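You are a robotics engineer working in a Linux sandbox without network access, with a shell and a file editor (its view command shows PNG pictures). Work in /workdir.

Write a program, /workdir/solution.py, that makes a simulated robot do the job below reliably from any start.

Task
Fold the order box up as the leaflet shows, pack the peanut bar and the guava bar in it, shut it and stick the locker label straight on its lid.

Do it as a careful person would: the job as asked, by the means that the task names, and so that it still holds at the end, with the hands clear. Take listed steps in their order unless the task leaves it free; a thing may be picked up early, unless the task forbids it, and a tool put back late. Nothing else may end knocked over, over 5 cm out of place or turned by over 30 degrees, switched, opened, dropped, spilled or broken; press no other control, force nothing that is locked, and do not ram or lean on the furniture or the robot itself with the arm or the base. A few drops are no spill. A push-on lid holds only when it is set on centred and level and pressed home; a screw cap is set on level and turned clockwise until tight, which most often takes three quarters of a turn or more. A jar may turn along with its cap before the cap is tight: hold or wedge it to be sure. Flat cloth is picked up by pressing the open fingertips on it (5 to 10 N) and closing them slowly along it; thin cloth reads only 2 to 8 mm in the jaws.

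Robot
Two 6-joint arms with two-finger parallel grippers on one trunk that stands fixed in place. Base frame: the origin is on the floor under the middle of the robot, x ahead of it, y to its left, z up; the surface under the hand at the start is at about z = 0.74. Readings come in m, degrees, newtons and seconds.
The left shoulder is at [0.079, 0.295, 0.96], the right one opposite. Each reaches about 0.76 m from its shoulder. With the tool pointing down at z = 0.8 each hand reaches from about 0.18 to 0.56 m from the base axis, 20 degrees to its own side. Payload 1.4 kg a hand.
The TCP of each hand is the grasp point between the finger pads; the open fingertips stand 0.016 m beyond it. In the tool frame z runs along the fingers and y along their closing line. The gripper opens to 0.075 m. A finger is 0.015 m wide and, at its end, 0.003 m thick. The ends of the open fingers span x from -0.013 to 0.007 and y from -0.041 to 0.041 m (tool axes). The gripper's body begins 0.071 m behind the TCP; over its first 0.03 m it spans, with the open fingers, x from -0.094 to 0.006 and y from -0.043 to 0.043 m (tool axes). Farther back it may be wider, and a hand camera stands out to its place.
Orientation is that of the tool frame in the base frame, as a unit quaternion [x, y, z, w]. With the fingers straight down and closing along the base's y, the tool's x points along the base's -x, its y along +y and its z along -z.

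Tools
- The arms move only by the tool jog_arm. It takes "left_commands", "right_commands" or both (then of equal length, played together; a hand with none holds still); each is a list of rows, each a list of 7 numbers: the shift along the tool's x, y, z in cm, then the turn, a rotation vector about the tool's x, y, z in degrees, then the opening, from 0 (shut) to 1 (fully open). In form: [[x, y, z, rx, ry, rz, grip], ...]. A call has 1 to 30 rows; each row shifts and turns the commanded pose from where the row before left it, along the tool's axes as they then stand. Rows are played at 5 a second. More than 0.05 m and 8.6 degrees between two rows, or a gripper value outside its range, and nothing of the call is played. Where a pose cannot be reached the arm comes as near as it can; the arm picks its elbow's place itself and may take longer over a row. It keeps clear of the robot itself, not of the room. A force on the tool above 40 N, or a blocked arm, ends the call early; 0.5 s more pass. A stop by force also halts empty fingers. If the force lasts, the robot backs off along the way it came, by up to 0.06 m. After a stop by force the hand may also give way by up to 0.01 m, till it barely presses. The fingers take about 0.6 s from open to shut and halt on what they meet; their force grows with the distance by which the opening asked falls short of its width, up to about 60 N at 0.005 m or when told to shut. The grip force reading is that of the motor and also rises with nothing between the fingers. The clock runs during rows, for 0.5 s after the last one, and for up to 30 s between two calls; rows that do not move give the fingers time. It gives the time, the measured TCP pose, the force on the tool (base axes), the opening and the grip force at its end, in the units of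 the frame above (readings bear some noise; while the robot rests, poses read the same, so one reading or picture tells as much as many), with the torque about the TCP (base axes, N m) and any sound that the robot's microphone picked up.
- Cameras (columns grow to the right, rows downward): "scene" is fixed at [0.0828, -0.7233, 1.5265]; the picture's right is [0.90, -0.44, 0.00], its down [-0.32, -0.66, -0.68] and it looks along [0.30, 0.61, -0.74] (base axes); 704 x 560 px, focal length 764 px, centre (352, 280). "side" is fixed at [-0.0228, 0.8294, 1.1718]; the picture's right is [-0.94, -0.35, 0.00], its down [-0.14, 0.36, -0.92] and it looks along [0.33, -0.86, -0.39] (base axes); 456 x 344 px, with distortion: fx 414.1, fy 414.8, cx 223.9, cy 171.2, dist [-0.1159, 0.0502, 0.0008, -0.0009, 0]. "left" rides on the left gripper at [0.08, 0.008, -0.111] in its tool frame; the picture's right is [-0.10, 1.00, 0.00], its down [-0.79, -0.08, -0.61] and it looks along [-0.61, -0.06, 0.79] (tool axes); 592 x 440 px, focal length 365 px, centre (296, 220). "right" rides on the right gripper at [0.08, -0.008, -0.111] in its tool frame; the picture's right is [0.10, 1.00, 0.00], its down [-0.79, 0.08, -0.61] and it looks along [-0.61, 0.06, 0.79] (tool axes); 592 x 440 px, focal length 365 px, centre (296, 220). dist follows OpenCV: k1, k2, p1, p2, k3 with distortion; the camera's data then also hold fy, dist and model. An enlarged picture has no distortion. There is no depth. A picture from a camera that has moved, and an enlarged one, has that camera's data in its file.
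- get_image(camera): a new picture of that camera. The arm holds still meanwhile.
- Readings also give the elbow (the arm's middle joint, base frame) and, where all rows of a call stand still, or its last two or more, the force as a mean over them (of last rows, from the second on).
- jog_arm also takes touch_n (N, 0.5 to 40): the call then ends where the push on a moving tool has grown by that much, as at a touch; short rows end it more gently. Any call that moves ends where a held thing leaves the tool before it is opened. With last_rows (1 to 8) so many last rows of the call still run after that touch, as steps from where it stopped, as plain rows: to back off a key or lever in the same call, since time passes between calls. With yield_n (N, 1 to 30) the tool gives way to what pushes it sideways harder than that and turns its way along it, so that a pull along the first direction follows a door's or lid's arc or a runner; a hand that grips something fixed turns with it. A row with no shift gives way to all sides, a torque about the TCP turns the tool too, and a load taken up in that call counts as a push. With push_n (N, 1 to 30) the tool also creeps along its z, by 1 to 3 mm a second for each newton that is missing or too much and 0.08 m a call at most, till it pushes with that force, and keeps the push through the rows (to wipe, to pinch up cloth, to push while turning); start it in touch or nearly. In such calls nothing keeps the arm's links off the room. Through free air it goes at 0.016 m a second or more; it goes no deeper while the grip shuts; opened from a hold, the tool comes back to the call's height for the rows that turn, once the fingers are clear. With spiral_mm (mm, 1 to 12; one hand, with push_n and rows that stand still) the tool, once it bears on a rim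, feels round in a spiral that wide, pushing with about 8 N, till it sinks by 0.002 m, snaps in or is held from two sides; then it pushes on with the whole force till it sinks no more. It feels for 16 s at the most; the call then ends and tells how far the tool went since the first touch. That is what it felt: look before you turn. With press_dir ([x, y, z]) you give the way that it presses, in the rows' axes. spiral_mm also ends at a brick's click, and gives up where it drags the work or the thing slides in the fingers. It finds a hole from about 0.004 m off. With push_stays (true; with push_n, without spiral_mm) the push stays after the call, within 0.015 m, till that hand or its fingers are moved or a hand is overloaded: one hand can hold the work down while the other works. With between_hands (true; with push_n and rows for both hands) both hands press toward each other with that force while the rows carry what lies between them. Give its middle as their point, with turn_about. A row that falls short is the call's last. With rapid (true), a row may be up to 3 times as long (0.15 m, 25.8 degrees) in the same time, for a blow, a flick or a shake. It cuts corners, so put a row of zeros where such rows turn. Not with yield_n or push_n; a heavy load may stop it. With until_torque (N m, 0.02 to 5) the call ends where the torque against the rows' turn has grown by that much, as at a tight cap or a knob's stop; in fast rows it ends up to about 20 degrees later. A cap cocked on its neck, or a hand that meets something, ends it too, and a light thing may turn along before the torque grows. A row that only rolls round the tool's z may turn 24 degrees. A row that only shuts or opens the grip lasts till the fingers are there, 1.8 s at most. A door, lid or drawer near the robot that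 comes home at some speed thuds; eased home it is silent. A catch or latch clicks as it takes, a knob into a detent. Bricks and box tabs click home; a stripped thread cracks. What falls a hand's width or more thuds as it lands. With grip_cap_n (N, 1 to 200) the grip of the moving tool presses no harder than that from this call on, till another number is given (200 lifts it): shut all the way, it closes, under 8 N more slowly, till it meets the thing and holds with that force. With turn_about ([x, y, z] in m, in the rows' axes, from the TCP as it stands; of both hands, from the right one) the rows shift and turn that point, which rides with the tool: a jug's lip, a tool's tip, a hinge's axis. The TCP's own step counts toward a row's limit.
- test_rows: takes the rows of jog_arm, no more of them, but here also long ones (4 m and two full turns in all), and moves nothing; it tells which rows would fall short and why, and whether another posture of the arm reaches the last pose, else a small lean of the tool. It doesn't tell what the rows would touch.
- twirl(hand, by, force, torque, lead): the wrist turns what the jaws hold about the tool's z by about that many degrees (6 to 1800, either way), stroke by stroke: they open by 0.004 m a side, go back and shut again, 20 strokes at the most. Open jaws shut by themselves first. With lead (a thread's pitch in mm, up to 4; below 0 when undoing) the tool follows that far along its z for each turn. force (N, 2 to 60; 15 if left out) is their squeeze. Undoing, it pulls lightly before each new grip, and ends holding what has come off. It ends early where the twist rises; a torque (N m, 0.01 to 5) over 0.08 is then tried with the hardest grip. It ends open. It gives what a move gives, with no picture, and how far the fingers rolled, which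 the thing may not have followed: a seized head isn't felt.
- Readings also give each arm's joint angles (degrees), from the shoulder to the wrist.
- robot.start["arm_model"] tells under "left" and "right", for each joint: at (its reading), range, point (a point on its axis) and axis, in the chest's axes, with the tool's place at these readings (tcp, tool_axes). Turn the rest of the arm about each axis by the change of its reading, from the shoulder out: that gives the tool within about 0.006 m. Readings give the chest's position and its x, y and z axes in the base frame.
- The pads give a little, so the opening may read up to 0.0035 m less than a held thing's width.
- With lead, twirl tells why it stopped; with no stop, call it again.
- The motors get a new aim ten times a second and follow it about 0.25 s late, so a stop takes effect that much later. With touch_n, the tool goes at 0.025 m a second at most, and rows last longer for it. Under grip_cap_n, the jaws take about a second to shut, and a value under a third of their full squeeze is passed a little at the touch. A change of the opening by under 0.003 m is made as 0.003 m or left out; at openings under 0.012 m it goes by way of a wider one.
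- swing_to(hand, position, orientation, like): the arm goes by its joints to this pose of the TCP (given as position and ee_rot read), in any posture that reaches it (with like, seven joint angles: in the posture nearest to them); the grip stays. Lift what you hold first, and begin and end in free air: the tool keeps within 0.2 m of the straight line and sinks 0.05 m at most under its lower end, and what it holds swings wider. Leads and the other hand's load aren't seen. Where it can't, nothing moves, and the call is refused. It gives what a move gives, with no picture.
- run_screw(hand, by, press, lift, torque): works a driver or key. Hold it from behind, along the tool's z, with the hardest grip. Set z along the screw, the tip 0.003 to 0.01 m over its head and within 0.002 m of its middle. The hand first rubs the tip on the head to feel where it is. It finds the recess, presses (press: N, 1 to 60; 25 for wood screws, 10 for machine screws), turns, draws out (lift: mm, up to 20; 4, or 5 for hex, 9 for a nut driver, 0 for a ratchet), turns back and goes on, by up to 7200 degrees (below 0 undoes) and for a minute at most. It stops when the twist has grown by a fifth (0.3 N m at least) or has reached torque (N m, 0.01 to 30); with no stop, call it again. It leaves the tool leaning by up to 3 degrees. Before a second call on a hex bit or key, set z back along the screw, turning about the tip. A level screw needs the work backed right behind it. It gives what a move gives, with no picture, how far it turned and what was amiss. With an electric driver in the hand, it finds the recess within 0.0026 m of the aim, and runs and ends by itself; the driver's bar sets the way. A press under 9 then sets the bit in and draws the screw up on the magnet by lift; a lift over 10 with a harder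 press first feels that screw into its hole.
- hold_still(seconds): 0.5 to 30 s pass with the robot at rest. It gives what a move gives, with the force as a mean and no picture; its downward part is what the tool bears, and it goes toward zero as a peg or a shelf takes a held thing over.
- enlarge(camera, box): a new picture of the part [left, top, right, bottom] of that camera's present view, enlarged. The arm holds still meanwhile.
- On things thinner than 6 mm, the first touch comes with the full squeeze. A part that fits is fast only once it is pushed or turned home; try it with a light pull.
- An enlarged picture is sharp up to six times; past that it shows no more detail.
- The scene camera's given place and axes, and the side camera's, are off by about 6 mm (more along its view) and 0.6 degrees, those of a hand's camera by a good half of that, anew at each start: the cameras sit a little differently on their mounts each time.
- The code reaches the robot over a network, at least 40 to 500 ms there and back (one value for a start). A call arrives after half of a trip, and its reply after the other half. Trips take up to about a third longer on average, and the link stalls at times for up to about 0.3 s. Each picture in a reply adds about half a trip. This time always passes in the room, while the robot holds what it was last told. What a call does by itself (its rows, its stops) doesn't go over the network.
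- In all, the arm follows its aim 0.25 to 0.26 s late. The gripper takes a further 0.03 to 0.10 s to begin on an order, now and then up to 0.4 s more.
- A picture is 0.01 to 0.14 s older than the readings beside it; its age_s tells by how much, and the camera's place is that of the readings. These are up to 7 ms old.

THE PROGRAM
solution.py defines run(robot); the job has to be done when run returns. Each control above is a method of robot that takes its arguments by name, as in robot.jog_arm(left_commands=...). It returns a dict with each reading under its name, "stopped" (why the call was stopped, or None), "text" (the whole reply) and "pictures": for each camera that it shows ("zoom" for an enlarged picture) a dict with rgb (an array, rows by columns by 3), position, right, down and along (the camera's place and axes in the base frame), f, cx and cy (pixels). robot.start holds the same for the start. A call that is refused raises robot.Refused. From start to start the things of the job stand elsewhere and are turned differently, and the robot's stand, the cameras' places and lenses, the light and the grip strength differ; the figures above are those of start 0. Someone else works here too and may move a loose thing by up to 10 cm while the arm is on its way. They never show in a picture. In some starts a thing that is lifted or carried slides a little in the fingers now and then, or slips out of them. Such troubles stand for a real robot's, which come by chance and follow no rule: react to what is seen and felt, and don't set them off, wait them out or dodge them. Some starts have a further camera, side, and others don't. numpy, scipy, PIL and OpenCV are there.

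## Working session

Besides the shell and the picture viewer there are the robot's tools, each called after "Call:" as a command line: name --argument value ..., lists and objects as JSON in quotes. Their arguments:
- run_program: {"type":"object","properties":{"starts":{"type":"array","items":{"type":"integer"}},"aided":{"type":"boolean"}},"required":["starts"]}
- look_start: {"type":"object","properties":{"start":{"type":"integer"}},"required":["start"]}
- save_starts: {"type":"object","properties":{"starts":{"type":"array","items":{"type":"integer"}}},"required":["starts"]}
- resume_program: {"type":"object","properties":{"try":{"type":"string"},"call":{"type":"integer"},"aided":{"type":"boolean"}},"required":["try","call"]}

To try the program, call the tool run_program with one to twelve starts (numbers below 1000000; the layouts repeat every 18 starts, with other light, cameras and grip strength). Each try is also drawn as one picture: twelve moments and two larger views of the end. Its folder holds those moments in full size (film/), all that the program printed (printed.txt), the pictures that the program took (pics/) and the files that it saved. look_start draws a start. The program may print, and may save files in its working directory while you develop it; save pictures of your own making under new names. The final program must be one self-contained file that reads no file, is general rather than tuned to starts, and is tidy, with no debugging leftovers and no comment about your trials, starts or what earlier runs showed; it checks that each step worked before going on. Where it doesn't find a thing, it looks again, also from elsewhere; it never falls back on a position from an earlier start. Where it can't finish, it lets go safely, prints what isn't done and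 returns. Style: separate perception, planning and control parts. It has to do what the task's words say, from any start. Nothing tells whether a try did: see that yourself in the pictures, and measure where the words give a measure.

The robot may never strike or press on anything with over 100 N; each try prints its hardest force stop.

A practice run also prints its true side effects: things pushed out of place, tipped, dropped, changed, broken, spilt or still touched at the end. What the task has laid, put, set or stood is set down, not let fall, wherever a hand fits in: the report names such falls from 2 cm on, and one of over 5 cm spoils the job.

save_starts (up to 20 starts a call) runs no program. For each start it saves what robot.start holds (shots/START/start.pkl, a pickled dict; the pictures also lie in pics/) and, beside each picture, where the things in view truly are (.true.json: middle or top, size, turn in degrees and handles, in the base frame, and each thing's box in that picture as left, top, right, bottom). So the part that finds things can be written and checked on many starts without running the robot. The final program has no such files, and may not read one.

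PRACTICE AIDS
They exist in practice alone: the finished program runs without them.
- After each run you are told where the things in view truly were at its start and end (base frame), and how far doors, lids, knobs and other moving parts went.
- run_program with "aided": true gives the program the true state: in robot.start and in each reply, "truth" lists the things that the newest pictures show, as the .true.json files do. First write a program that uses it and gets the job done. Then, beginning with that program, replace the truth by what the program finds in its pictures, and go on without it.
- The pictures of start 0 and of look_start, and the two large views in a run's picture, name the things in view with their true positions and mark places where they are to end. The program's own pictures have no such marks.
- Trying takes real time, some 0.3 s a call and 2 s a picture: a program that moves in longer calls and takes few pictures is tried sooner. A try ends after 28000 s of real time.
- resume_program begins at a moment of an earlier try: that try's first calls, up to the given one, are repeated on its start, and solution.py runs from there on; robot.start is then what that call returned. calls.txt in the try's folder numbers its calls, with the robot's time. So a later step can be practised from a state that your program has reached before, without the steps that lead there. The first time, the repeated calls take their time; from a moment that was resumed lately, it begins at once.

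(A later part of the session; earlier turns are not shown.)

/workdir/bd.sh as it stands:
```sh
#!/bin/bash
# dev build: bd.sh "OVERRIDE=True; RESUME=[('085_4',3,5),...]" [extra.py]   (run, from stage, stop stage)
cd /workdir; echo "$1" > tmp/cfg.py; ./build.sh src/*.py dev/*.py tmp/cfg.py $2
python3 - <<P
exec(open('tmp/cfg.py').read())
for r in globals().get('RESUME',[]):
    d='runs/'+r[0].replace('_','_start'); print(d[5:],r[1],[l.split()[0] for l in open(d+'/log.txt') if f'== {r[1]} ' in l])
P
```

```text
truly, parts that move: order box right front ear turns from 90 (shut) to 0 (open) degrees: 0 at the start, -35.9 to 151.2 on the way, 89.5 at the end; order box left inner wall turns from 90 (shut) to 0 (open) degrees: 0 at the start, -0.1 to 103.9 on the way, 90.2 at the end; order box left wall top turns from 90 (shut) to 0 (open) degrees: 0 at the start, -0.2 to 98.4 on the way, 89.1 at the end; order box right outer wall turns from 90 (shut) to 0 (open) degrees: 0 at the start, 0 to 90.4 on the way, 89.5 at the end; order box right wall top turns from 90 (shut) to 0 (open) degrees: 0 at the start, 0 to 98.5 on the way, 90.3 at the end; order box left outer wall turns from 90 (shut) to 0 (open) degrees: -0 at the start, -0 to 90.5 on the way, 89.5 at the end; order box left back ear turns from 90 (shut) to 0 (open) degrees: 0 at the start, -30 to 153.4 on the way, 89.5 at the end; order box right inner wall turns from 90 (shut) to 0 (open) degrees: 0 at the start, 0 to 99.2 on the way, 89 at the end

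start 178: the program ran to its end; ended at 1858 s after 1005 calls; force stops 0; side effects: none; picture: runs/124_start178/film.png
truly, at the start (base frame, m): order box middle [0.251, 0.02, 0.741], turned -64.0 degrees; peanut bar middle [0.29, 0.287, 0.748], turned -146.0 degrees; order box inside top [0.254, 0.021, 0.743], turned -64.0 degrees; guava bar middle [0.431, 0.332, 0.748], turned -130.0 degrees; locker label middle [0.474, -0.346, 0.815], turned -51.0 degrees; order box right outer wall middle [0.305, -0.09, 0.741], turned to -0.0 degrees (shut 90.0, open 0.0); order box right wall top middle [0.319, -0.119, 0.741], turned to 0.0 degrees (shut 90.0, open 0.0); order box right back ear middle [0.377, -0.046, 0.741], turned to 0.0 degrees (shut 90.0, open 0.0); order box right inner wall middle [0.333, -0.148, 0.741], turned to 0.0 degrees (shut 90.0, open 0.0); order box left lid wing middle [0.357, 0.188, 0.741], turned to 0.0 degrees (shut 90.0, open 0.0); order box right front ear middle [0.226, -0.121, 0.741], turned to -0.0 degrees (shut 90.0, open 0.0); order box left back ear middle [0.275, 0.16, 0.741], turned to 0.0 degrees (shut 90.0, open 0.0); order box back wall middle [0.327, 0.058, 0.741], turned to -0.0 degrees (shut 90.0, open 0.0); order box right lid wing middle [0.449, 0.003, 0.741], turned to 0.0 degrees (shut 90.0, open 0.0); order box tuck flap middle [0.474, 0.13, 0.741], turned to -0.0 degrees (shut 90.0, open 0.0); order box lid middle [0.402, 0.095, 0.741], turned to -0.0 degrees (shut 90.0, open 0.0)
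truly, at the end (base frame, m): order box middle [0.412, 0.042, 0.741], turned -66.0 degrees; peanut bar middle [0.425, 0.013, 0.751], turned -66.0 degrees; order box inside top [0.415, 0.043, 0.743], turned -66.0 degrees; guava bar middle [0.399, 0.074, 0.751], turned -66.0 degrees; locker label middle [0.415, 0.045, 0.799], turned -66.0 degrees; label feeder middle [0.521, -0.308, 0.777], turned -51.0 degrees; order box left wall top middle [0.375, 0.124, 0.8], turned to 88.8 degrees (shut 90.0, open 0.0); order box left outer wall middle [0.374, 0.127, 0.771], turned to 89.5 degrees (shut 90.0, open 0.0); order box left back ear middle [0.403, 0.137, 0.769], turned to 89.5 degrees (shut 90.0, open 0.0); order box left inner wall middle [0.377, 0.121, 0.771], turned to 90.4 degrees (shut 90.0, open 0.0); order box left lid wing middle [0.38, 0.114, 0.776], turned to 99.0 degrees (shut 90.0, open 0.0); order box right wall top middle [0.448, -0.041, 0.8], turned to 88.6 degrees (shut 90.0, open 0.0); order box left front ear middle [0.346, 0.111, 0.769], turned to 89.5 degrees (shut 90.0, open 0.0); order box right front ear middle [0.419, -0.054, 0.769], turned to 89.5 degrees (shut 90.0, open 0.0); order box right outer wall middle [0.449, -0.044, 0.771], turned to 89.5 degrees (shut 90.0, open 0.0); order box right inner wall middle [0.446, -0.037, 0.771], turned to 90.6 degrees (shut 90.0, open 0.0)
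truly, parts that move: order box right outer wall turns from 90 (shut) to 0 (open) degrees: -0 at the start, -0 to 90.5 on the way, 89.5 at the end; order box right wall top turns from 90 (shut) to 0 (open) degrees: 0 at the start, -0.1 to 92.6 on the way, 88.6 at the end; order box right back ear turns from 90 (shut) to 0 (open) degrees: 0 at the start, -30.9 to 154.6 on the way, 89.5 at the end; order box right inner wall turns from 90 (shut) to 0 (open) degrees: 0 at the start, 0 to 109.4 on the way, 90.6 at the end; order box left lid wing turns from 90 (shut) to 0 (open) degrees: 0 at the start, 0 to 165.4 on the way, 99 at the end; order box right front ear turns from 90 (shut) to 0 (open) degrees: -0 at the start, -28.4 to 154.2 on the way, 89.5 at the end; order box left back ear turns from 90 (shut) to 0 (open) degrees: 0 at the start, -30.9 to 153.3 on the way, 89.5 at the end; order box back wall turns from 90 (shut) to 0 (open) degrees: -0 at the start, -0 to 148.8 on the way, 91.1 at the end
```

```bash
cd /workdir; python3 sm.py 124 30 30; python3 tmp/clk.py 124 | cut -c1-150
```

```text
S156: **1@97 the finger slipped off the front edge; DONE; FINAL label -1,-1,57 yaw -1 tilt 2 lw=94 lt=87 rw=94; 1304s real 2031 cpu 81 pics 473
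S157: DONE; FINAL label -1,1,57 yaw 0 tilt 2 lw=96 rw=96; 1447s real 2122 cpu 85 pics 468
S159: DONE; FINAL label 1,0,57 yaw 1 tilt 2 lw=96 rw=96; 1224s real 1822 cpu 72 pics 424
S165: DONE; FINAL label 5,0,57 yaw 1 tilt 2 lw=97; 1560s real 2265 cpu 71 pics 362
S166: DONE; FINAL label 0,1,57 yaw -1 tilt 2 lw=96 rw=95; 1559s real 2265 cpu 91 pics 459
S167: DONE; FINAL label 2,-1,57 yaw 0 tilt 2 lw=96; 1367s real 2067 cpu 79 pics 439
S168: DONE; FINAL label -1,-1,57 yaw 2 tilt 2 lw=96 lt=87; 1432s real 2160 cpu 103 pics 484
S169: **1@66 the peanut bar isn't in the fingers; DONE; FINAL label -1,1,57 yaw -3 tilt 2 lw=95 rw=96; 1335s real 2011 cpu 96 pics 467
S171: **14@624 the peanut bar isn't in the fingers; DONE; FINAL label -5,-2,57 yaw 3 tilt 2 rw=96; 1272s real 2037 cpu 88 pics 445
S172: DONE; FINAL label 2,3,57 yaw -2 tilt 2 lw=95; 1630s real 2390 cpu 76 pics 372
S174: **1@98 the finger slipped off the front edge; DONE; FINAL label -2,-0,57 yaw 1 tilt 2 lw=94 rw=96; 1499s real 2246 cpu 80 pics 466
S178: **19@895 the tuck flap isn't bent far enough; DONE; FINAL label 4,2,57 yaw 0 tilt 2 lw=99; 1854s real 2620 cpu 131 pics 492
156 12 r14 z7 o10/4 69/109 | r3 z23 o16/0 | r4 z23 o8/35 | r9 z15 o9/36 | r4 z20 o30/0[CC] | r1 z20 o30/0
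156 13 r12 z4 o10/5 69/109 | r3 z24 o14/0 | r4 z24 o9/24 | r9 z14 o10/27[CC] | r4 z20 o30/0 | r1 z20 o30/0
157 12 r12 z6 o13/0 80/100 | r3 z24 o14/0[CC] | r4 z24 o9/24 | r9 z13 o9/26 | r4 z15 o30/0 | r1 z15 o30/0
157 13 r12 z5 o9/2[CC] 80/100 | r4 z6 o30/0 | r1 z6 o30/0
159 12 r13 z7 o10/3 74/106 | r3 z25 o16/0[CC] | r4 z26 o9/28 | r9 z18 o9/28 | r4 z25 o30/0 | r1 z25 o30/0
159 13 r12 z7 o9/3 75/106 | r3 z25 o16/0 | r4 z25 o10/4 | r9 z1 o10/4[CC] | r4 z6 o30/0 | r1 z6 o30/0
165 12 r12 z6 o9/8!40 70/110 | r3 z24 o16/0 | r4 z25 o9/8 | r9 z2 o9/9[CC] | r4 z5 o30/0 | r1 z5 o30/0
165 13 r13 z7 o10/4 69/110 | r3 z25 o14/0 | r4 z25 o9/23 | r9 z13 o9/24[CC] | r4 z23 o30/0 | r1 z23 o30/0
166 12 r13 z5 o9/4 78/103 | r3 z22 o16/0 | r4 z23 o9/20 | r9 z12 o9/22[CC] | r4 z18 o30/0 | r1 z18 o30/0
166 13 r13 z6 o9/2 80/100 | r3 z25 o16/0[CC] | r4 z25 o10/4 | r9 z5 o9/4 | r4 z5 o30/0 | r1 z5 o30/0
167 12 r13 z5 o18/7!40 72/99 | r2 z4 o13/0 | r3 z24 o14/0[CC] | r4 z24 o9/23 | r9 z8 o10/24 | r4 z10 o30/0 | r1 z10 o30/0
167 13 r14 z5 o10/3 69/109 | r3 z25 o16/0 | r4 z26 o10/5 | r9 z0 o9/29[CC] | r4 z5 o30/0 | r1 z5 o30/0
168 12 r13 z6 o17/8!40 71/101 | r3 z5 o9/18 | r3 z23 o17/0 | r4 z22 o10/4 | r9 z1 o9/30 | r3 z25 o17/0 | r4 z25 o9/14
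168 13 r13 z4 o10/1 79/101 | r3 z25 o16/0 | r4 z25 o9/10[CC] | r9 z13 o9/30 | r4 z22 o30/0 | r1 z22 o30/0
169 12 r13 z6 o9/11!44 70/110 | r4 z7 o30/0[CC] | r1 z7 o30/0
169 13 r12 z6 o9/4 72/108 | r2 z26 o16/0 | r4 z26 o9/5 | r9 z2 o9/4[CC] | r4 z5 o30/0 | r1 z5 o30/0
171 12 r13 z9 o10/4 69/109 | r3 z26 o15/0 | r4 z26 o9/22 | r9 z13 o10/26[CC] | r4 z17 o30/0 | r1 z18 o30/0
171 13 r13 z6 o10/3 69/109 | r3 z23 o14/0 | r4 z24 o9/23 | r9 z14 o9/26[CC] | r4 z20 o30/0 | r1 z20 o30/0
172 12 r13 z6 o9/4 76/104 | r3 z24 o16/0 | r4 z24 o9/4[CC] | r9 z2 o9/4 | r4 z6 o29/0 | r1 z6 o29/0
172 13 r13 z5 o10/0[CC] 80/99 | r4 z5 o30/0 | r1 z5 o30/0
174 12 r14 z5 o10/4 71/109 | r3 z24 o16/0 | r4 z24 o10/5 | r9 z3 o10/5[CC] | r4 z5 o30/0 | r1 z5 o30/0
174 13 r14 z6 o10/1[CC] 80/100 | r4 z6 o30/0 | r1 z6 o30/0
178 12 r13 z6 o10/2 72/108 | r3 z24 o14/0 | r4 z24 o9/8[CC] | r9 z1 o9/8 | r4 z5 o30/0 | r1 z5 o30/0
178 13 r14 z7 o13/0 69/109 | r3 z24 o15/0 | r4 z24 o9/19 | r9 z9 o9/20[CC] | r4 z21 o30/0 | r1 z21 o30/0
```

```bash
cd /workdir && cp -r src src_good2
ls; wc -l src/*.py; cat build.sh; cat tr.sh
```

```text
__pycache__
bd.sh
build.sh
bx.sh
bx_old.sh
cp.py
dev
dry.py
dryall.sh
ed.py
exp
lib.py
mont.py
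off.py
out.sh
pics
plot.py
rep.sh
runs
shots
sm.py
solution.py
solution_good1.py
src
src_good1
src_good2
src_old
src_old1
src_old2
src_old3
src_old4
src_old5
src_old6
src_old7
src_old8
src_old9
start0
tmp
tr.sh
v.py
   213 src/a_geom.py
    88 src/b_model.py
    77 src/c0_world.py
   252 src/c2_vision.py
   150 src/c3_things.py
    72 src/c4_armmodel.py
   276 src/d_plan.py
    16 src/f0_poses.py
   381 src/f1_moves.py
   224 src/f2_moves.py
   127 src/f3_places.py
   214 src/g0_body.py
   151 src/g1_hands.py
   203 src/g2_eyes.py
   457 src/h_job.py
  2901 total
#!/bin/bash
# usage: build.sh file1 file2 ...  -> solution.py
cd /workdir; for f in "$@"; do cat $f; echo; echo; done > solution.py; python3 -m py_compile solution.py
./bd.sh "TRIES=3; TRACE={4:'lbe back',5:'lfe front',12:'lo lt li',13:'ro rt ri',16:'tuck lid',17:'lw lid',18:'rw lid',19:'lid tuck'}; $1"
```

```bash
cd /workdir && cat src/h_job.py
```

```text
# ==============================================================================================
# THE JOB
# ==============================================================================================

ON_BACK_WALL = partial(press_holds, spots=[(100, v, 1.5) for v in (-75, -40, 40, 75)])
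ON_BOTTOM = partial(press_holds, spots=[(25, v, 1.5, 90) for v in (-100, -50, 50, 100)])
ON_SIDE_PANELS = partial(press_holds, spots=[(10, v, 1.5, 0) for v in (-200, -185, 185, 200)], force=22.0)
ON_SIDES = partial(press_holds, spots=[(10, -190, 1.5, 0), (10, 190, 1.5, 0), *((0, v, 1.5, 90) for v in (-100, -60, 60, 100))])
ON_RIM = partial(press_holds, spots=[(-21, v, 59.6, 0) for v in (-89, 89)], force=14.0, aside=0.035, above=0.018)

FRONT = ["front", "left front ear", "right front ear"]
BITTEN = FRONT + ["bottom"]
WALLS = {"front": (front_wall_folds, FRONT), "back": (back_wall_folds, ["tuck", "lid", "back"])}
EARS = ["left back ear", "left front ear", "right back ear", "right front ear"]
LABEL_BALLS = chain_of_balls((-25, 0, 15, 18), (25, 0, 15, 18), 3)
ACROSS = dict(zip(BARS, (-32, 32)))  # mm from the tray's middle to where each bar is laid
BAR_GRIPS = {BARS[0]: (8.0, BAR[1] + np.array([6, -5]) * MM),  # the firmer bar is held by a set force,
             BARS[1]: (FULL_GRIP, BAR[1] + np.array([4, 1, -2]) * MM)}  # the softer one at a set width, reached in the smallest steps
TRAY = dict.fromkeys(["front", "back", *side_panels("left"), *side_panels("right")], 90.0)
SHUT = {"lid": 91.0, "tuck": 90.0}
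TUCKED = 63  # the angle of the lid from which on its tuck flap stays inside the front wall
TRIES = 4
WORTH_MOVING = 1.3  # the saving in a move's cost for which the box is set elsewhere first


def expect(condition, otherwise):
    if not condition:
        raise Failure(otherwise)


class Job:
    def __init__(self, robot):
        self.world = World()
        self.hands = Hands(Body(robot), self.world)
        self.eyes, self.planner = Eyes(self.hands), self.hands.planner
        self.surveyed = self.labelled = False
        self.label_taken = None  # by which hand, and the pose of its strip there

    def stages(self):
        """What is to be done, how it is done, and how to tell that it is. With each setback, a fold may lack a little more."""
        def bent(name, least, most=180, leeway=1):
            return lambda: least - leeway * len(self.planner.setbacks) <= self.world.angles[name] <= most

        return [("finding the things", self.find_things, lambda: self.surveyed),
                ("breaking the creases", self.break_creases, bent("front", 18)),
                ("front wall", partial(self.raise_wall, "front"), bent("front", 85, 100)),
                ("back wall", partial(self.raise_wall, "back"), bent("back", 85, 100)),
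                *((ear, partial(self.fold_ear, ear), bent(ear, least, leeway=3)) for least in (70, 82) for ear in EARS),
                *((side + " side wall", partial(self.roll_side, side), partial(self.is_latched, side)) for side in SIDES),
                *(("packing the " + bar, partial(self.pack, bar), partial(self.is_packed, bar)) for bar in BARS),
                ("tuck flap", self.fold_tuck, bent("tuck", 60, leeway=4)),
                *((side + " wing", partial(self.fold_wing, side), bent(side + " wing", 86)) for side in SIDES),
                ("shutting the lid", self.shut_lid, bent("lid", 79)),
                ("laying the label", self.lay_label, self.is_label_laid),
                ("pressing the label on", self.press_label, lambda: self.labelled)]

    def is_latched(self, side):
        return side + " inner" in self.world.fast

    def is_packed(self, name):
        return name not in self.world.bars

    def is_label_laid(self):
        return self.label_taken and not self.hands.carrying and self.eyes.label_on(lid_middle(self.world)) is not None

    def attempt(self, what, act, is_done):
        """Works at a stage until it is done; after a try that fails, the hands are freed and the box is seen afresh."""
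        self.planner.setbacks = []
        for tries_left in reversed(range(TRIES)):
            try:
                if tries_left < TRIES - 1:
                    self.planner.setbacks.append(self.hands.last_way)
                    self.hands.free()
                    if self.surveyed:
                        self.eyes.look(reach=15)
                if not is_done():
                    act()
                return expect(is_done(), "it didn't hold")
            except Failure:
                if not tries_left:
                    raise

    def prepare(self, ways, touched, holds=None):
        """Chooses among the ways to make a move on the box and those to hold it meanwhile, takes the hold
        and brings the other hand to its start. Gives the move for the box as it is seen from there."""
        world, hands = self.world, self.hands

        def approached(move):
            hands.approach(move)
            self.eyes.look([*self.eyes.fixed, move.side])
            return apart(world.box, planned) < 0.01 and replace(move, steps=moved(move.steps, world.box @ inv(planned)))

        for _ in range(TRIES):
            planned = world.box
            if holds:
                move, hold = self.planner.best_with_hold(ways(world), touched, hands.with_present(holds(world)))
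            else:
                move, hold = self.planner.best(ways(world), touched), None
            if not hands.has_hold(hold):
                hands.let_go()
                hold = hold and approached(hold)
                if hold:
                    hands.take_hold(hold)
                if (holds and not hold) or "bottom" in world.worked:
                    continue
            move = approached(move)
            if move:
                return move
            hands.let_go()
        raise Failure("the box doesn't stay where it is")

    def make(self, ways, touched, holds=None):
        move = self.prepare(ways, touched, holds)
        self.hands.lead(move.side, move.steps)
        self.stand_back()

    def stand_back(self, reach=8):
        """Takes both hands away, so that all cameras see the box, and looks at it."""
        self.hands.let_go()
        self.hands.park(*sorted(SIDES, key=lambda side: side != self.hands.last_way[0]))
        self.eyes.look(reach=reach)

    def take_box_to(self, goal):
        """Takes the box to the goal by its front wall or else by its flat side panels, unless it is about there."""
        world, (distance, angle), ways = self.world, gap(self.world.box, goal), partial(box_returns, goal=goal)
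        if distance < 0.01 and angle < 4:
            return
        if self.planner.least_cost(ways(world), FRONT) < 4 + 3 * len(self.planner.setbacks):
            return self.make(ways, FRONT)
        course = blank_course(world, goal)
        if all(world.angles[side + " outer"] < 3 and self.planner.least_cost(slides(world, course, side), ()) < 4 for side in SIDES):
            self.slide_blank(course)
            self.stand_back(20)

    def set_box_for(self, ways, touched, holds=None, worth=WORTH_MOVING):
        """Takes the box to where a move is made with more ease, if there is such a place."""
        cost = partial(cost_at, self.planner, moves=ways(self.world), touched=touched)
        least, goal = cost(self.world.box, holds=holds) - worth, self.world.box
        places = [(cost(box), box) for box in box_places(self.world) if least > 0]
        for unheld, box in sorted(places, key=lambda entry: entry[0]):
            if unheld < least:
                least, goal = min((least, goal), (cost(box, holds=holds), box), key=lambda entry: entry[0])
        self.take_box_to(goal)

    def work(self, ways, touched, holds=None, worth=WORTH_MOVING):
        self.set_box_for(ways, touched, holds, worth)
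        self.make(ways, touched, holds)

    def find_things(self):
        self.hands.park(*SIDES)
        self.eyes.find_blank()
        self.eyes.survey()
        self.eyes.measure_arms()
        self.eyes.survey()
        self.surveyed = True

    def first_place_cost(self, box):
        world = copy(self.world)
        world.box, world.bars = box, {}
        planner, ways = Planner(world, self.hands.arms), first_folds(world, work_place(world))
        planner.setbacks = self.planner.setbacks
        if planner.least_cost(ways, BITTEN) >= TOO_CRAMPED:
            return np.inf
        return planner.least_cost(ways, BITTEN, ON_BACK_WALL(world)) + first_place_costs(world, [box])[0]

    def place_blank(self):
        """Moves the bars out of the way and slides the flat blank to where its first fold can be made."""
        world = self.world
        places = ((self.first_place_cost(box), box) for box in first_places(world))
        places = list(islice((entry for entry in places if entry[0] < np.inf), 12))
        expect(places, "there is no room for the first fold")
        least, goal = min(places, key=lambda entry: entry[0])
        for strokes in range(14):
            course = blank_course(world, goal)
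            is_placed = self.first_place_cost(world.box) < least + 1.5 + 0.3 * strokes
            points = needed_room(world, [world.box] if is_placed else course)
            in_the_way = [name for name in BARS if bar_room(world.bars[name], points) < 0.008]
            awkward = [name for name in BARS if strokes < 3 and not self.can_pack(name, world.bars[name])]
            if not (self.shift_bar(in_the_way + awkward, points) or self.shift_bar(in_the_way, points, anywhere=True)):
                if is_placed:
                    return
                self.slide_blank(course[:4])
            self.eyes.look(reach=20)
        raise Failure("the flat box doesn't slide into place")

    def slide_blank(self, course):
        world, hands = self.world, self.hands
        left = self.planner.best(slides(world, course, "left"), ())
        right = self.planner.best_beside(slides(world, course, "right"), (), left)
        for move in (left, right):
            hands.travel(move.side, move.steps[0].tip, 0.0)
        if self.eyes.look(list(self.eyes.fixed)) < 0.008:
            hands.body.follow(left=left.steps, right=right.steps)
            world.box = course[-1]

    def break_creases(self):
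        world, hands = self.world, self.hands
        self.place_blank()
        ways = partial(first_folds, goal=work_place(world), press=8.5 + 1.2 * len(self.planner.setbacks))
        move = self.prepare(ways, BITTEN, ON_BACK_WALL)
        bite, fold, carry = sections(move)
        hands.lead(move.side, bite)
        self.eyes.look()
        expect(world.angles["bottom"] > 2, "the finger slipped off the front edge")
        hands.lead(move.side, fold)
        hands.let_go()
        hands.make_way(move)
        self.eyes.look()
        expect(world.angles["bottom"] > 20, "the front wall isn't in the fingers")
        hands.lead(move.side, carry)
        self.stand_back(15)

    def raise_wall(self, name):
        """Bends a wall so far over that it springs back to upright."""
        world, hands, (ways, touched) = self.world, self.hands, WALLS[name]
        ways, holds = partial(ways, goal=EARS_LANDED), ON_BOTTOM if name == "front" else ON_SIDE_PANELS
        self.set_box_for(ways, touched, holds)
        move = self.prepare(ways, touched, holds)
        (bending, release), planned, force = sections(move), world.box, 8.0

        def press(force, lead=0.0):
            return wall_press(world, name, moved(bending, world.box @ inv(planned))[-1], force, lead)

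        hands.lead(move.side, bending)
        lack = UPRIGHT / KEPT - EARS_LANDED
        while force < 27 and lack > 2 and apart(world.box, planned) < 0.01:
            hands.lead(move.side, [press(force, min(3.0, 0.6 * lack))])
            self.eyes.look()
            before, lack = lack, UPRIGHT / KEPT - world.angles[name]
            force += np.clip((lack - 2) / 2.2, 0.0, 2.8) + 1.2 * (before - lack < 1)
        hands.lead(move.side, [replace(press(force / 2), dwell=SETTING)] + moved(release, world.box @ inv(planned)))
        self.stand_back()

    def fold_ear(self, name):
        self.work(partial(ear_folds, name=name, goal=158 if "back" in name else 150), [name], ON_SIDES)

    def straighten_walls(self, holds):
        for name, (ways, touched) in WALLS.items():
            for goal in (92, 96):
                if self.world.angles[name] < UPRIGHT - 2.5:
                    self.work(partial(ways, goal=goal), touched, holds, 3 * WORTH_MOVING)

    def latch(self, ways, panels, holds):
        """Gets a rolled side wall between the fingers in the best of these ways, and strokes it down until it clicks."""
        self.set_box_for(ways, panels, holds, 3 * WORTH_MOVING)
        move = self.prepare(ways, panels, holds)
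        taking, low = sections(move)[0], move.steps[-2].tip
        self.hands.lead(move.side, taking)
        for squeeze in (6.5, 10.0, 8.0):
            if "click" not in self.hands.body.heard:
                self.hands.lead(move.side, stroke_down(low, squeeze))
                self.hands.body.relax(move.side)
        self.hands.lead(move.side, off_the_wall(low))
        self.stand_back()
        expect(self.world.angles[panels[0]] >= 80, "the side wall sprang back")

    def roll_side(self, side):
        world, body, other, panels = self.world, self.hands.body, OTHER[side], side_panels(side)
        if self.is_latched(other):
            holds = partial(side_holds, side=other)
        else:
            holds = partial(press_holds, spots=[(u, SIGN[other] * 93, 1.5, 90) for u in (0, 12, 25)])
        if world.angles[panels[0]] < 8:
            self.work(partial(side_lifts, side=side), panels[:3], holds)
            expect(world.angles[panels[0]] >= 8, "the finger slipped off the side panel's edge")
        if world.angles[panels[0]] < 80:
            self.set_box_for(partial(side_rolls, side=side), panels, holds)
            if not self.is_latched(other):
                self.straighten_walls(holds)
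            self.latch(partial(side_rolls, side=side), panels, holds)
        elif "click" not in body.heard:
            self.latch(partial(side_pinches, side=side), panels, holds)
        self.make(partial(top_presses, side=side), panels)
        expect("click" in body.heard, "the tabs didn't click into their slots")
        world.angles.update(dict.fromkeys(panels, 90.0))
        world.fast, body.heard = world.fast | set(panels), ""

    def reach_for(self, name, place, ways, touched):
        """Brings a hand to the start of the best way to take a thing. Gives that move for the
        thing as it is seen from there, and the thing's pose."""
        for _ in range(TRIES):
            planned, move = place, self.planner.best(ways(place), touched)
            self.hands.approach(move)
            place = self.eyes.locate(name, planned, [move.side])
            if apart(place, planned, 0.04) < 0.012:
                taking, rest = sections(move)
                return replace(move, steps=moved(taking, place @ inv(planned)) + rest), place
        raise Failure("the %s doesn't stay where it is" % name)

    def carry_bar(self, name, ways, into_box=False):
        """Takes a bar to where the best of the ways leads, and tells the pose that it should then have."""
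        world, hands = self.world, self.hands
        move, world.bars[name] = self.reach_for(name, world.bars[name], ways, [name])
        (taking, laying), side, arm = sections(move), move.side, hands.arms[move.side]
        hands.lead(side, taking[:-1])
        hands.body.close_gently(side, *BAR_GRIPS[name])
        hands.lead(side, taking[-1:])
        expect(arm.grip > 0.5 and arm.opening < BAR[1] + 0.006, "the %s isn't in the fingers" % name)
        world.carried, planned, held = name, world.box, inv(taking[-2].tip) @ world.bars[name]
        load = np.column_stack([apply(held, BAR_BALLS[:, :3]), BAR_BALLS[:, 3]])
        try:
            hands.travel(side, laying[0].tip, load=load)
            if into_box:
                self.eyes.look()
                laying = moved(laying, world.box @ inv(planned))
        except Failure:
            hands.travel(side, taking[-1].tip, load=load)
            hands.lead(side, [Step(taking[-2].tip, pace=0.004)])
            raise
        finally:
            world.carried = None
        expect(arm.grip > 0.5, "the %s slipped out of the fingers" % name)
        hands.lead(side, laying)
        return next(step.tip for step in laying if step.squeeze) @ held

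    def shift_bar(self, names, points, anywhere=False):
        """Lays one of these bars clear of the points, where it can be packed from or else anywhere. Tells whether one could be."""
        for name in names:
            rests = (rest for rest in bar_rests(self.world, name, points) if anywhere or self.can_pack(name, rest[1], 3.5))
            ways = partial(bar_shifts, goals=list(islice(rests, 8)))
            if self.planner.least_cost(ways(self.world.bars[name]), [name]) < TOO_CRAMPED:
                laid = self.carry_bar(name, ways)
                self.hands.park(*SIDES)
                self.world.bars[name] = self.eyes.locate(name, laid)
                return True
        return False

    def can_pack(self, name, bar, limit=5.0):
        """Whether a hand can take a bar from this pose into the tray at its work place, when its turn comes."""
        world = copy(self.world)
        world.angles, world.bars = TRAY, {later: world.bars[later] for later in BARS[BARS.index(name) + 1:]}
        world.box = work_place(world)
        return Planner(world, self.hands.arms).least_cost(bar_packs(world, bar, ACROSS[name]), ()) < limit

    def pack(self, name):
        world = self.world
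        self.take_box_to(work_place(world))
        world.bars.update({bar: self.eyes.locate(bar, place) for bar, place in world.bars.items()})
        footprint = around(world.corners(), 0.04) * [1, 1, 0] + TABLE * Z
        for _ in range(2):
            if not self.can_pack(name, world.bars[name]) and not self.shift_bar([name], footprint):
                self.shift_bar(reversed(world.bars), footprint, anywhere=True)
        self.carry_bar(name, partial(bar_packs, world, across=ACROSS[name]), into_box=True)
        expect(self.eyes.is_in_box(name), "the %s isn't seen in the box" % name)
        del world.bars[name]

    def fold_tuck(self):
        self.work(partial(tuck_folds, goal=120), ["tuck"], ON_RIM if self.world.angles["lid"] > 8 else None)

    def fold_wing(self, side):
        self.work(partial(wing_folds, side=side, goal=161), [side + " wing"], partial(front_holds, side=OTHER[side]))

    def label_cost(self, yaw):
        """How hard it would be to get the label onto the shut box if that were turned so."""
        world = copy(self.world)
        world.box, world.angles = slid(work_place(world), (0, 0, yaw)), {**world.angles, **SHUT}
        return Planner(world, self.hands.arms).least_cost(label_takes(world, world.label), ["feeder", "lid"]) + (yaw / 40) ** 2

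    def shut_lid(self):
        world, hands = self.world, self.hands
        if world.angles["lid"] > TUCKED:
            return self.make(lid_presses, ["tuck", "lid"])
        self.take_box_to(slid(work_place(world), (0, 0, min((0, 15, 30, 45, -15, -30), key=self.label_cost))))
        move = self.prepare(lid_shuts, ["tuck", "lid"], ON_RIM if world.angles["lid"] > 20 else None)
        (wedging, tucking, pressing), planned = sections(move), world.box

        def lead(steps):
            hands.lead(move.side, moved(steps, world.box @ inv(planned)))

        lead(wedging)
        if hands.holding:
            lead([replace(wedging[-1], push=-Z, tracked=False)])
            hands.let_go()
            hands.make_way(move)
        self.eyes.look(reach=15)
        expect(world.angles["tuck"] > 119 - 10 * len(self.planner.setbacks), "the tuck flap isn't bent far enough")
        for steps in (tucking, tucking[-1:], tucking[-1:]):
            if world.angles["lid"] < TUCKED + 3:
                lead(steps)
                self.eyes.look(reach=15)
        expect(world.angles["lid"] > TUCKED, "the lid doesn't come down")
        lead(pressing)
        self.stand_back(12)

    def take_label(self):
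        move, self.world.label = self.reach_for("label", self.world.label, partial(label_takes, self.world), ["feeder", "lid"])
        self.hands.lead(move.side, sections(move)[0])
        self.label_taken = move.side, inv(label_grip(*move.note)) @ HANGING_STRIP

    def bring_label(self, side, held):
        """Takes the label, whose strip is expected to have this pose in the hand, over the lid. Gives the move that lays it."""
        world, hands = self.world, self.hands
        hands.carrying = side
        for _ in range(3):
            laying = label_laying(world, side, held)
            hands.make_way(laying)
            hands.travel(side, laying.steps[0].tip, 0.0, LABEL_BALLS)
            tip = hands.arms[side].tip
            seen = self.eyes.held_strip(tip @ held, laying)
            if seen is None and self.eyes.label_on(world.label) is not None:
                self.label_taken = hands.carrying = None
            expect(seen is not None, "the label isn't seen in the fingers")
            held, turn = inv(tip) @ seen, gap(seen, tip @ held)[1]
            if turn < 7:
                break
        self.eyes.look()
        hands.make_way(laying)
        return label_laying(world, side, held)

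    def lay_label(self):
        world, hands = self.world, self.hands
        world.angles, world.fast = {**world.angles, **SHUT}, set(NAMES)
        if not self.label_taken:
            self.take_label()
        laying = self.bring_label(*self.label_taken)
        hold = self.planner.best_beside(label_holds(world, OTHER[laying.side]), ["lid"], laying, 0.08)
        down, out = sections(laying)
        hands.lead(laying.side, down)
        hands.carrying = None
        hands.travel(hold.side, hold.steps[0].tip, 0.0)
        hands.take_hold(hold)
        hands.lead(laying.side, out)
        hands.make_way(hold)
        hands.let_go()
        hands.park(hold.side, laying.side)
        self.eyes.look()

    def press_label(self):
        self.make(label_presses, ["lid"])
        lid = lid_middle(self.world)
        label = self.eyes.label_on(lid)
        self.hands.park(*SIDES)
        expect(label is not None and apart(label, lid) < 0.015, "the label isn't seen straight on the lid")
        self.labelled = True

    def give_up(self):
        """Sets down what is carried and takes the hands off the work."""
        if self.hands.carrying:
            with suppress(Failure):
                self.hands.travel(self.hands.carrying, sections(label_laying(self.world, *self.label_taken))[0][-1].tip)
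        self.hands.carrying = None
        self.hands.free()


def run(robot):
    job = Job(robot)
    stages = job.stages()
    try:
        while stages:
            job.attempt(*stages[0])
            stages.pop(0)
    except (Failure, robot.Refused) as failure:
        print("Stopped at '%s': %s. Not done: %s." % (stages[0][0], failure, ", ".join(stage[0] for stage in stages)))
        try:
            job.give_up()
        except (Failure, robot.Refused) as failure:
            print("The hands aren't clear: %s." % failure)
```

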